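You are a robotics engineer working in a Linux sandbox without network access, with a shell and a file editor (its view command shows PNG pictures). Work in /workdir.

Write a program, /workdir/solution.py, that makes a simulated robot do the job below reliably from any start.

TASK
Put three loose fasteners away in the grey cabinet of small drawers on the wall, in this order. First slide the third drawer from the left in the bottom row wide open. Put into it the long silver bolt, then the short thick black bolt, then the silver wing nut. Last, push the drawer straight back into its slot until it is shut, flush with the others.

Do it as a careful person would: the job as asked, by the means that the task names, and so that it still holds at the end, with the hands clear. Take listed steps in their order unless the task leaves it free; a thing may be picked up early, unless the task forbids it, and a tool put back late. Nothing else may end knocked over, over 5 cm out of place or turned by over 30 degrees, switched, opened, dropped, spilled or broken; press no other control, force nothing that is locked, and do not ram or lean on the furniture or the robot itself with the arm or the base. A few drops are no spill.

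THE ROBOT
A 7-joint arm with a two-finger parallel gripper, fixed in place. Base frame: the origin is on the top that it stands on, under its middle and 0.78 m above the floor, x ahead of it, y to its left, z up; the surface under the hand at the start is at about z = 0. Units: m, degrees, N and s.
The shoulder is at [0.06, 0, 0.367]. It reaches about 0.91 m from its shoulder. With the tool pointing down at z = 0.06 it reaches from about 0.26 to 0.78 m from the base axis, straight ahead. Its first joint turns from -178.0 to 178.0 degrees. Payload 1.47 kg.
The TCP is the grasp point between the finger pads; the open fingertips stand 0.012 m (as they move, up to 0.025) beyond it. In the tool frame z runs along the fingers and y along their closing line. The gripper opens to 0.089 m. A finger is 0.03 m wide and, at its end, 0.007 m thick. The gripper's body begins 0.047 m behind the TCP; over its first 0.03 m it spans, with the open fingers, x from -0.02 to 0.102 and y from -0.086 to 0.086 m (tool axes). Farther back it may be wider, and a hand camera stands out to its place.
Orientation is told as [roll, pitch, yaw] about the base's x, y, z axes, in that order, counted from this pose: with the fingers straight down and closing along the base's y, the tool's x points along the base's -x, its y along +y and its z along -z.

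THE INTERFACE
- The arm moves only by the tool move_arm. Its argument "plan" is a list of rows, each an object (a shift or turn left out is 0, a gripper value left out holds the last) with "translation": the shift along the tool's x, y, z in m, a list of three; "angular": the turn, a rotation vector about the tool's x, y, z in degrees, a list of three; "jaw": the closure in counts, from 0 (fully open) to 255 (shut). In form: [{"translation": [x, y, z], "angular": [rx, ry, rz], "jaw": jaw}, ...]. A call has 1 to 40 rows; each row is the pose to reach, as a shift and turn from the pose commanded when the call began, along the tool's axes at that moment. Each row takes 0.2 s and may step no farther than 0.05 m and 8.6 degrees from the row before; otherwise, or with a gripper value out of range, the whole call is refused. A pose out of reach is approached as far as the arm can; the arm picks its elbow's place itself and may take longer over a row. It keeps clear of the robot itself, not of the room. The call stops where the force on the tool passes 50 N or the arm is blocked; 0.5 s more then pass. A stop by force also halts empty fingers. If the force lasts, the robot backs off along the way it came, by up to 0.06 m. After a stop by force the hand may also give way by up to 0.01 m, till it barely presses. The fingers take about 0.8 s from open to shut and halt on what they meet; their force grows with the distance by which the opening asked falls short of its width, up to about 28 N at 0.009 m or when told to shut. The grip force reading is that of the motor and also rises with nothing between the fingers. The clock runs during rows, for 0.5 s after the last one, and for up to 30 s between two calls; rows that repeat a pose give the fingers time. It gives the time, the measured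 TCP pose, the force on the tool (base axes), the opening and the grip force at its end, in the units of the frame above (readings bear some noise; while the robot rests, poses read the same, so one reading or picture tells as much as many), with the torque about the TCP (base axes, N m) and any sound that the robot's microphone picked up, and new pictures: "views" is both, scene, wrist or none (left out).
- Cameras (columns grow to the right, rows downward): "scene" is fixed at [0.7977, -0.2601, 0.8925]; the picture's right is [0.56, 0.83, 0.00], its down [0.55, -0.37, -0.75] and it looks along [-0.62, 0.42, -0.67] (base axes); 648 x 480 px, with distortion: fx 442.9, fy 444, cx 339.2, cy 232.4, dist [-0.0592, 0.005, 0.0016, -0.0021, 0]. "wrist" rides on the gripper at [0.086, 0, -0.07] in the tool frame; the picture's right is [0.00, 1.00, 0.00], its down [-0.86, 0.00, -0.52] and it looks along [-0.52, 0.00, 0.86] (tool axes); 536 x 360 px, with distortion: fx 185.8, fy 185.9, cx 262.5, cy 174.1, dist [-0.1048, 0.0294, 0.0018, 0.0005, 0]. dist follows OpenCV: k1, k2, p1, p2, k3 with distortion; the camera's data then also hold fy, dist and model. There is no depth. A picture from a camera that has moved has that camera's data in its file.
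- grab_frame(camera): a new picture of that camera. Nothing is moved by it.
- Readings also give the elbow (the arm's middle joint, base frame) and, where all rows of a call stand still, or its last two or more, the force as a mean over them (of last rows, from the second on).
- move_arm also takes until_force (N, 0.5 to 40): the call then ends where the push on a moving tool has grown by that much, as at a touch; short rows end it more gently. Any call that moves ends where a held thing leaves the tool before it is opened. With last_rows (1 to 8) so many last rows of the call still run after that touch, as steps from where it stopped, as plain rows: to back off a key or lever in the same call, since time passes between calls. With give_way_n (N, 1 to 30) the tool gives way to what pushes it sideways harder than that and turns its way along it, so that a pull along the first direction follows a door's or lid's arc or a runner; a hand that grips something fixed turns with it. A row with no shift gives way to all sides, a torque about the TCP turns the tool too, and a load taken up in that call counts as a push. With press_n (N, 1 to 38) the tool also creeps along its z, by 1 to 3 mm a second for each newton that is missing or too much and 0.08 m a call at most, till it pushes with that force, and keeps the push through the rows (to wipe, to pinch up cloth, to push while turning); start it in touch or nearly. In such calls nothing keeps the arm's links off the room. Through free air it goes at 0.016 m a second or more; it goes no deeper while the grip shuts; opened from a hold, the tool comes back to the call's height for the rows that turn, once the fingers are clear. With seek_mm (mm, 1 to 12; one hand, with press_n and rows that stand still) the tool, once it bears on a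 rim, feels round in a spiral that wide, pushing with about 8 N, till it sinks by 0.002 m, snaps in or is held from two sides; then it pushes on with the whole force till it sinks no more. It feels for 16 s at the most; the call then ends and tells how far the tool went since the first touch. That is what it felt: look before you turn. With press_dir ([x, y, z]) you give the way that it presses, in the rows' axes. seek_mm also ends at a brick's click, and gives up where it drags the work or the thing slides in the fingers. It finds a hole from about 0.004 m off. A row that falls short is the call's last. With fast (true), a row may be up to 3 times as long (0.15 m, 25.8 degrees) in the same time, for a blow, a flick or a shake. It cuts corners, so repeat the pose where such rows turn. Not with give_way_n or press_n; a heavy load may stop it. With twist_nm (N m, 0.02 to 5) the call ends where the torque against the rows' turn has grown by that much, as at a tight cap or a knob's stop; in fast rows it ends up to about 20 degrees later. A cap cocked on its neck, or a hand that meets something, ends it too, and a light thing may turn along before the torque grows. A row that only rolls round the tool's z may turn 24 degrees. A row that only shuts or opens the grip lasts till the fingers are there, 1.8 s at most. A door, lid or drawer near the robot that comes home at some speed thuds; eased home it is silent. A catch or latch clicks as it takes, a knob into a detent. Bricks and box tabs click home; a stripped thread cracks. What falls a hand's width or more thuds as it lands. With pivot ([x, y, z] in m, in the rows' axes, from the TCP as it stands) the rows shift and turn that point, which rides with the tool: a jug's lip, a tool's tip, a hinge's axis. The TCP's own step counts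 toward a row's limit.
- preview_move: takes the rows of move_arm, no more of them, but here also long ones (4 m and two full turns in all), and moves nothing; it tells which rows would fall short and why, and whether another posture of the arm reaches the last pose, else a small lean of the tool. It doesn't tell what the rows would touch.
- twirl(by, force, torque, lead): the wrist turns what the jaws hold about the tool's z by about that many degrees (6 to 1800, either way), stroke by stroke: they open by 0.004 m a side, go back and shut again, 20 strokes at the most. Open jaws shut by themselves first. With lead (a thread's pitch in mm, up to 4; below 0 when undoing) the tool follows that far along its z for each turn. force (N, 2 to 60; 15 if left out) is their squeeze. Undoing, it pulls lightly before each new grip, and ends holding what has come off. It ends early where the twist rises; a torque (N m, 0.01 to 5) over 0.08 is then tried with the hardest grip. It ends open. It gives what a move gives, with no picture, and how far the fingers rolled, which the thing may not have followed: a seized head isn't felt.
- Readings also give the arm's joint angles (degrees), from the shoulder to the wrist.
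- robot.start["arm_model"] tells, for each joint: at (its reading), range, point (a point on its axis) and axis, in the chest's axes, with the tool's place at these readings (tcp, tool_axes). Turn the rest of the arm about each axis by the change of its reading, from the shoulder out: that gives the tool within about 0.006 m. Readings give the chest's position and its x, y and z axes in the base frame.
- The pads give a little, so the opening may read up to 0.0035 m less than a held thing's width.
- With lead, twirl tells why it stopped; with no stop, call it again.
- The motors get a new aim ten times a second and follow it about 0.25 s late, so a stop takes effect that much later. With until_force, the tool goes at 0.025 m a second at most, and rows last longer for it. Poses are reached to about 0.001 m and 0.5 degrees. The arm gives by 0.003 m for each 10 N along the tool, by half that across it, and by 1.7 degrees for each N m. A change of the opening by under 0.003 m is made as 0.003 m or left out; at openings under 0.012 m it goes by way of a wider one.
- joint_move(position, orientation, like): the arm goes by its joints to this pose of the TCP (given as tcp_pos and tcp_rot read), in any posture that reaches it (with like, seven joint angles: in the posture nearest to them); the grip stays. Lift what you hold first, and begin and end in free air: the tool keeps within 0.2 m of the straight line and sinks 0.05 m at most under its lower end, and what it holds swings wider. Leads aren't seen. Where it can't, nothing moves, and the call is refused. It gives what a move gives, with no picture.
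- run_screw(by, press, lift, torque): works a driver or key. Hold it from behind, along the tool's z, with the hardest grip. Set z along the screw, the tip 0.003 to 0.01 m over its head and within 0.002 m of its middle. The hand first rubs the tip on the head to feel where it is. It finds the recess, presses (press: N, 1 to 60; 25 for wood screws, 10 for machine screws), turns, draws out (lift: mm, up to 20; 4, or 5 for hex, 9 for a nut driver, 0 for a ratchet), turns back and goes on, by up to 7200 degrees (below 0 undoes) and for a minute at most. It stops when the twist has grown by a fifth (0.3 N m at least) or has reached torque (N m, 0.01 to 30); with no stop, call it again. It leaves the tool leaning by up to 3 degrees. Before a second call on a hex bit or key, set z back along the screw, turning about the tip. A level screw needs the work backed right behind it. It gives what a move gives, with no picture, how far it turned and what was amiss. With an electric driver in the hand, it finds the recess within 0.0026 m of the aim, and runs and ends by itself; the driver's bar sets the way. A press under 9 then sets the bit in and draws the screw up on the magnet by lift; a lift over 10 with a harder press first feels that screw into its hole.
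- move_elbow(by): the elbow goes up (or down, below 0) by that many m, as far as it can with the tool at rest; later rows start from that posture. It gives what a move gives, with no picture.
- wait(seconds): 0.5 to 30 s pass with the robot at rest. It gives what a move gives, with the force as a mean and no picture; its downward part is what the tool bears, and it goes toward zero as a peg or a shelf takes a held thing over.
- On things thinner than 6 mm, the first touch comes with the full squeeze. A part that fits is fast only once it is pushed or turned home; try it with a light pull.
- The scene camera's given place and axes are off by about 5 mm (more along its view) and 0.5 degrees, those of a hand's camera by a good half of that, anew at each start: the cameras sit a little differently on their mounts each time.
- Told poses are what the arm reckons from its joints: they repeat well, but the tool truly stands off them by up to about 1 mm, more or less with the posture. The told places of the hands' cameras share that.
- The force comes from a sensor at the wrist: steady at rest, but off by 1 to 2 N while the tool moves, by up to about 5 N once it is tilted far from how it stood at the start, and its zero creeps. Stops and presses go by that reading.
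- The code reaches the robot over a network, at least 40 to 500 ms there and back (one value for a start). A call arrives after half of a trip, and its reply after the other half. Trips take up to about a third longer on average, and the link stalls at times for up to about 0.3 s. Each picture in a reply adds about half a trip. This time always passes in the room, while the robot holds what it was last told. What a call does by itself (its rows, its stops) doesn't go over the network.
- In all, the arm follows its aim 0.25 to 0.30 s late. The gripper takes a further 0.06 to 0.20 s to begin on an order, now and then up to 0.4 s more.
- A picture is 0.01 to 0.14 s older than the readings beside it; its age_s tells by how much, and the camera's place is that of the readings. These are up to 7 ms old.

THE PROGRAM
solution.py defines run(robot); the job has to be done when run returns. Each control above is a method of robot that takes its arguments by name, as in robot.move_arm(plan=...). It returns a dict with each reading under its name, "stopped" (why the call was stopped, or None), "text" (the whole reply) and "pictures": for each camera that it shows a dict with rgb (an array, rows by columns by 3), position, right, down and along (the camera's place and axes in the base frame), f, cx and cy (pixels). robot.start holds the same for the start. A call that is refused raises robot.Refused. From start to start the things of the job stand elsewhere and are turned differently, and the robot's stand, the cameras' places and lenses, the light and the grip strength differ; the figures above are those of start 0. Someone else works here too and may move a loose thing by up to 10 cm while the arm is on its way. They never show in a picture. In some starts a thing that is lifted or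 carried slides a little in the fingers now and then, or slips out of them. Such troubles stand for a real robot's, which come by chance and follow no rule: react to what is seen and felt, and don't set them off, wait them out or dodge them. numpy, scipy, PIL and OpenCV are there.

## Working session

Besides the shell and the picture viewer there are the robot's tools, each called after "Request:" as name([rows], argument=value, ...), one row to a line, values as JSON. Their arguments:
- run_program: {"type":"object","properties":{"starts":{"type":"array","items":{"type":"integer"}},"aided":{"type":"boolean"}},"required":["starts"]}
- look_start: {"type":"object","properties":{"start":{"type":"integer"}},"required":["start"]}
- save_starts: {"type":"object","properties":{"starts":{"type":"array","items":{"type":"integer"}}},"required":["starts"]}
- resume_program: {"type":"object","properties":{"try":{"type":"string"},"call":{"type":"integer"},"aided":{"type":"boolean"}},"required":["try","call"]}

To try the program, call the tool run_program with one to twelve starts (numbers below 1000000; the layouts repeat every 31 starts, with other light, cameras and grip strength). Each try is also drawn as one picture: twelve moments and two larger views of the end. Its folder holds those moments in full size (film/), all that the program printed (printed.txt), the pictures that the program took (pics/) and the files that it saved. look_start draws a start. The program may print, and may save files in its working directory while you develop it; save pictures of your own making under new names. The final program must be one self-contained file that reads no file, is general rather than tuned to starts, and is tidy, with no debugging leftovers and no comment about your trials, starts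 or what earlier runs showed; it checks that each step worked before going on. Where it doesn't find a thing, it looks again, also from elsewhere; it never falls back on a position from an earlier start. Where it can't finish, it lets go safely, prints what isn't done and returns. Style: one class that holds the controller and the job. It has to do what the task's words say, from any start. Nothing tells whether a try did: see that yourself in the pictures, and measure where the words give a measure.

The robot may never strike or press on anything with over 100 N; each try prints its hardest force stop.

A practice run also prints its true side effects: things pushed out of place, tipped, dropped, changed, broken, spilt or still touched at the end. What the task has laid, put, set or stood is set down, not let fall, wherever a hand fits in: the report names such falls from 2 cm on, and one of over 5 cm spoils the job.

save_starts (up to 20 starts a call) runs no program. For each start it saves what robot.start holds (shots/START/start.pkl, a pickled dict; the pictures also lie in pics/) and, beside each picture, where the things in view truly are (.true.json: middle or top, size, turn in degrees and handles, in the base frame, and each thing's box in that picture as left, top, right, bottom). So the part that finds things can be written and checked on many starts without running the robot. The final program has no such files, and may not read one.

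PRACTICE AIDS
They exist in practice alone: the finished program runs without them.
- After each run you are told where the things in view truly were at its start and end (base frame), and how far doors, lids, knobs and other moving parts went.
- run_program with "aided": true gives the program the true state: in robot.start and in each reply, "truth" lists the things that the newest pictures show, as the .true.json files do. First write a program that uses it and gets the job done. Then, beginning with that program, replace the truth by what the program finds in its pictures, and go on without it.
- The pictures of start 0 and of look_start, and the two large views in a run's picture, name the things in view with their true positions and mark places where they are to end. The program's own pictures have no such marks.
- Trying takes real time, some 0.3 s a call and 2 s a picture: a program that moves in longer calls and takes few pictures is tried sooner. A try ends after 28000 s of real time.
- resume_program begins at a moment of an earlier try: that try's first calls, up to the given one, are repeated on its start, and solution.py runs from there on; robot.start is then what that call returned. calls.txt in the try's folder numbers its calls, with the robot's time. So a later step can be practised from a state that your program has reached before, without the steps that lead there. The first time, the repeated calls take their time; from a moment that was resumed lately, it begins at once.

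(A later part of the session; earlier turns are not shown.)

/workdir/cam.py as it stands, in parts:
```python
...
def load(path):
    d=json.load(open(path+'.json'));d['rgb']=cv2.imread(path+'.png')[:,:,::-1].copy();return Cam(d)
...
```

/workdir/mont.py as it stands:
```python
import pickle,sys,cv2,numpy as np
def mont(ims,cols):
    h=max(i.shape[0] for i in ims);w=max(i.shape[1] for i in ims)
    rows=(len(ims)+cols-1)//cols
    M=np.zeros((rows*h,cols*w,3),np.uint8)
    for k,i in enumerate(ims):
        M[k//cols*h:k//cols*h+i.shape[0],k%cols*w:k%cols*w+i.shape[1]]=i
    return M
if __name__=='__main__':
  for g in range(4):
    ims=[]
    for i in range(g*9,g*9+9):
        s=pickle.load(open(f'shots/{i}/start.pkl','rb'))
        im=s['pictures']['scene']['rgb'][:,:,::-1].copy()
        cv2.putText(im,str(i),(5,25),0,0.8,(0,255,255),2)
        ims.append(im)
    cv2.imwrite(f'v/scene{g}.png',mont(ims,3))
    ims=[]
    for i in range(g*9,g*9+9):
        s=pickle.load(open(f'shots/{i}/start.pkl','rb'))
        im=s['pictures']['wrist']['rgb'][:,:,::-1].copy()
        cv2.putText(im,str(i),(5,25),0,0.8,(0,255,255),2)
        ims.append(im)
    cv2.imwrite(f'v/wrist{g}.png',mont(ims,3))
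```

View /workdir/v/a.png

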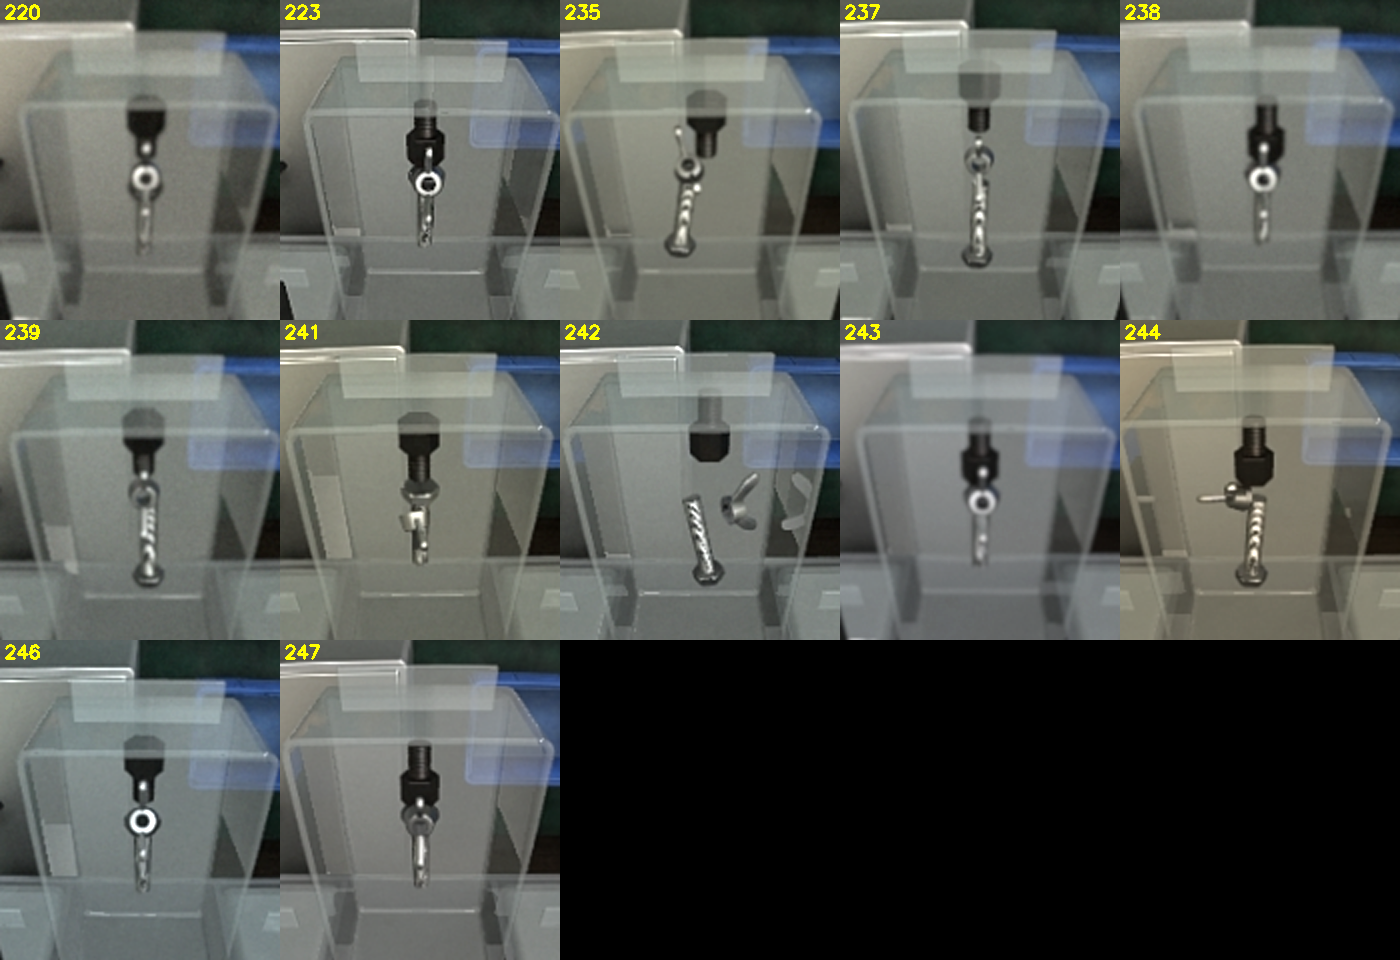

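View /workdir/runs/038_start238/film.png

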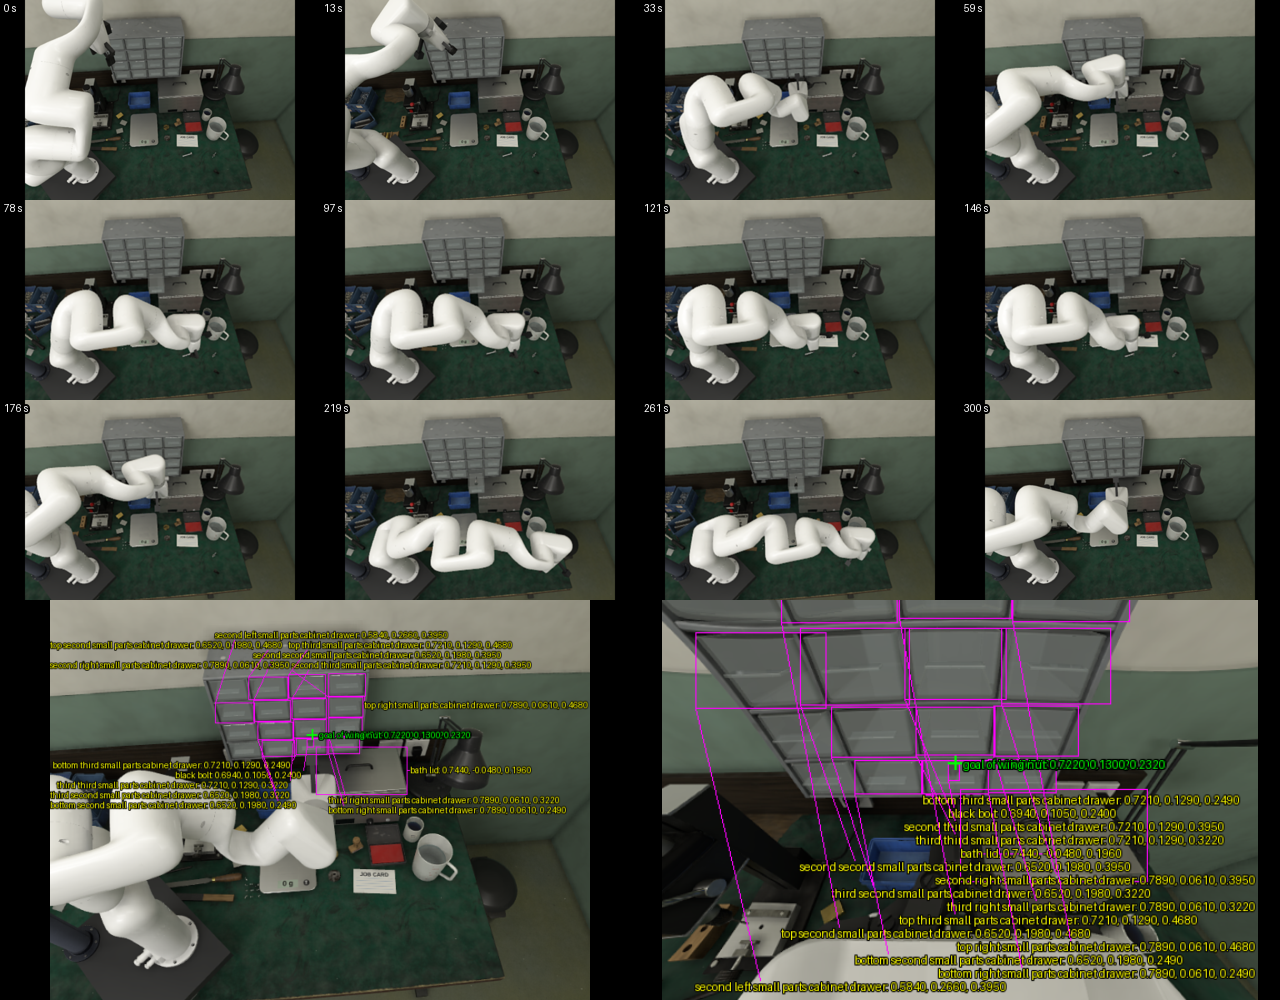

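```bash
cd /workdir && cat > t54.py <<'E'
import sys,glob,json,cv2,numpy as np
from mont import mont
ims=[]
for s in sys.argv[2:]:
    run='runs/%s_start%s'%(sys.argv[1],s)
    J=sorted(glob.glob(run+'/pics/*_wrist.json')); last=json.load(open(J[-1]))
    D=[j for j in J if np.linalg.norm(np.subtract(json.load(open(j))['position'],last['position']))<.005]
    for d in D[-2:]:
        a=cv2.imread(d[:-4]+'png')[105:205,222:302]; a=cv2.resize(a,None,fx=3,fy=3,interpolation=cv2.INTER_CUBIC)
        a=(a*(130/np.percentile(a,70))).clip(0,255).astype(np.uint8); cv2.putText(a,s,(4,18),0,.6,(0,255,255),2); ims.append(a)
cv2.imwrite('v/a.png',mont(ims,6))
E
python3 t54.py 038 241 247; sed -n 36,76p runs/038_start238/calls.txt | awk '{printf "%s:%s:%s ",$1,$2,substr($4,1,1)}'; echo; sed -n 77,92p runs/038_start247/calls.txt | awk '{printf "%s:%s:%s ",$1,$2,substr($4,1,1)}'; echo;  sed -n 77,93p runs/038_start243/calls.txt | awk '{printf "%s:%s:%s ",$1,$2,substr($4,1,1)}'; echo; ls runs/038_start238/pics | grep png | tr '\n' ' '
python3 - <<'E'
import glob,cv2,numpy as np,sys
sys.path.insert(0,'/workdir')
from mont import mont
P=sorted(glob.glob('/workdir/runs/038_start238/pics/*_wrist.png'))
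import json
ims=[]
for p in P:
    z=json.load(open(p[:-3]+'json'))['position'][2]
    if z<.25 and len(ims)<5:
        a=cv2.imread(p)[70:250,172:352]; a=cv2.resize(a,None,fx=1.4,fy=1.4); cv2.putText(a,p[-13:-10],(4,18),0,.6,(0,255,255),2); ims.append(a)
cv2.imwrite('/workdir/v/b.png',mont(ims,5))
E
```

```text
36:78.1:j 37:78.2:g 38:80.1:p 39:81.6:m 40:86.5:m 41:89.4:m 42:90.9:m 43:92.2:m 44:93.4:m 45:95.7:m 46:97.2:m 47:99.9:j 48:100.0:g 49:105.8:j 50:106.0:g 51:107.7:p 52:109.2:m 53:114.1:m 54:117.0:m 55:118.5:m 56:120.0:m 57:121.5:m 58:123.1:m 59:125.7:j 60:125.8:g 61:131.6:j 62:131.7:g 63:132.7:p 64:134.2:m 65:138.8:m 66:141.8:m 67:143.2:m 68:144.7:m 69:146.3:m 70:148.2:m 71:150.8:j 72:150.9:g 73:155.7:j 74:155.9:g 75:157.0:p 76:158.5:m 
77:171.5:p 78:173.0:m 79:178.0:m 80:181.0:m 81:182.5:m 82:183.9:m 83:186.2:m 84:190.0:m 85:192.4:m 86:196.4:m 87:197.6:m 88:200.3:m 89:201.9:m 90:202.2:g 91:204.7:m 92:210.2:j 
77:188.4:p 78:190.1:m 79:195.3:m 80:198.4:m 81:200.2:m 82:202.0:m 83:204.5:m 84:208.4:m 85:211.0:m 86:215.3:m 87:216.8:m 88:218.7:m 89:221.7:m 90:223.4:m 91:223.8:g 92:226.6:m 93:232.3:j 
000_scene.png 000_wrist.png 002_scene.png 005_wrist.png 006_scene.png 010_wrist.png 032_wrist.png 037_wrist.png 039_wrist.png 042_wrist.png 045_wrist.png 048_wrist.png 062_wrist.png 065_wrist.png 077_wrist.png 080_wrist.png 092_wrist.png 095_wrist.png 113_wrist.png 118_wrist.png 120_wrist.png 138_wrist.png 142_wrist.png 145_wrist.png 162_wrist.png 
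```

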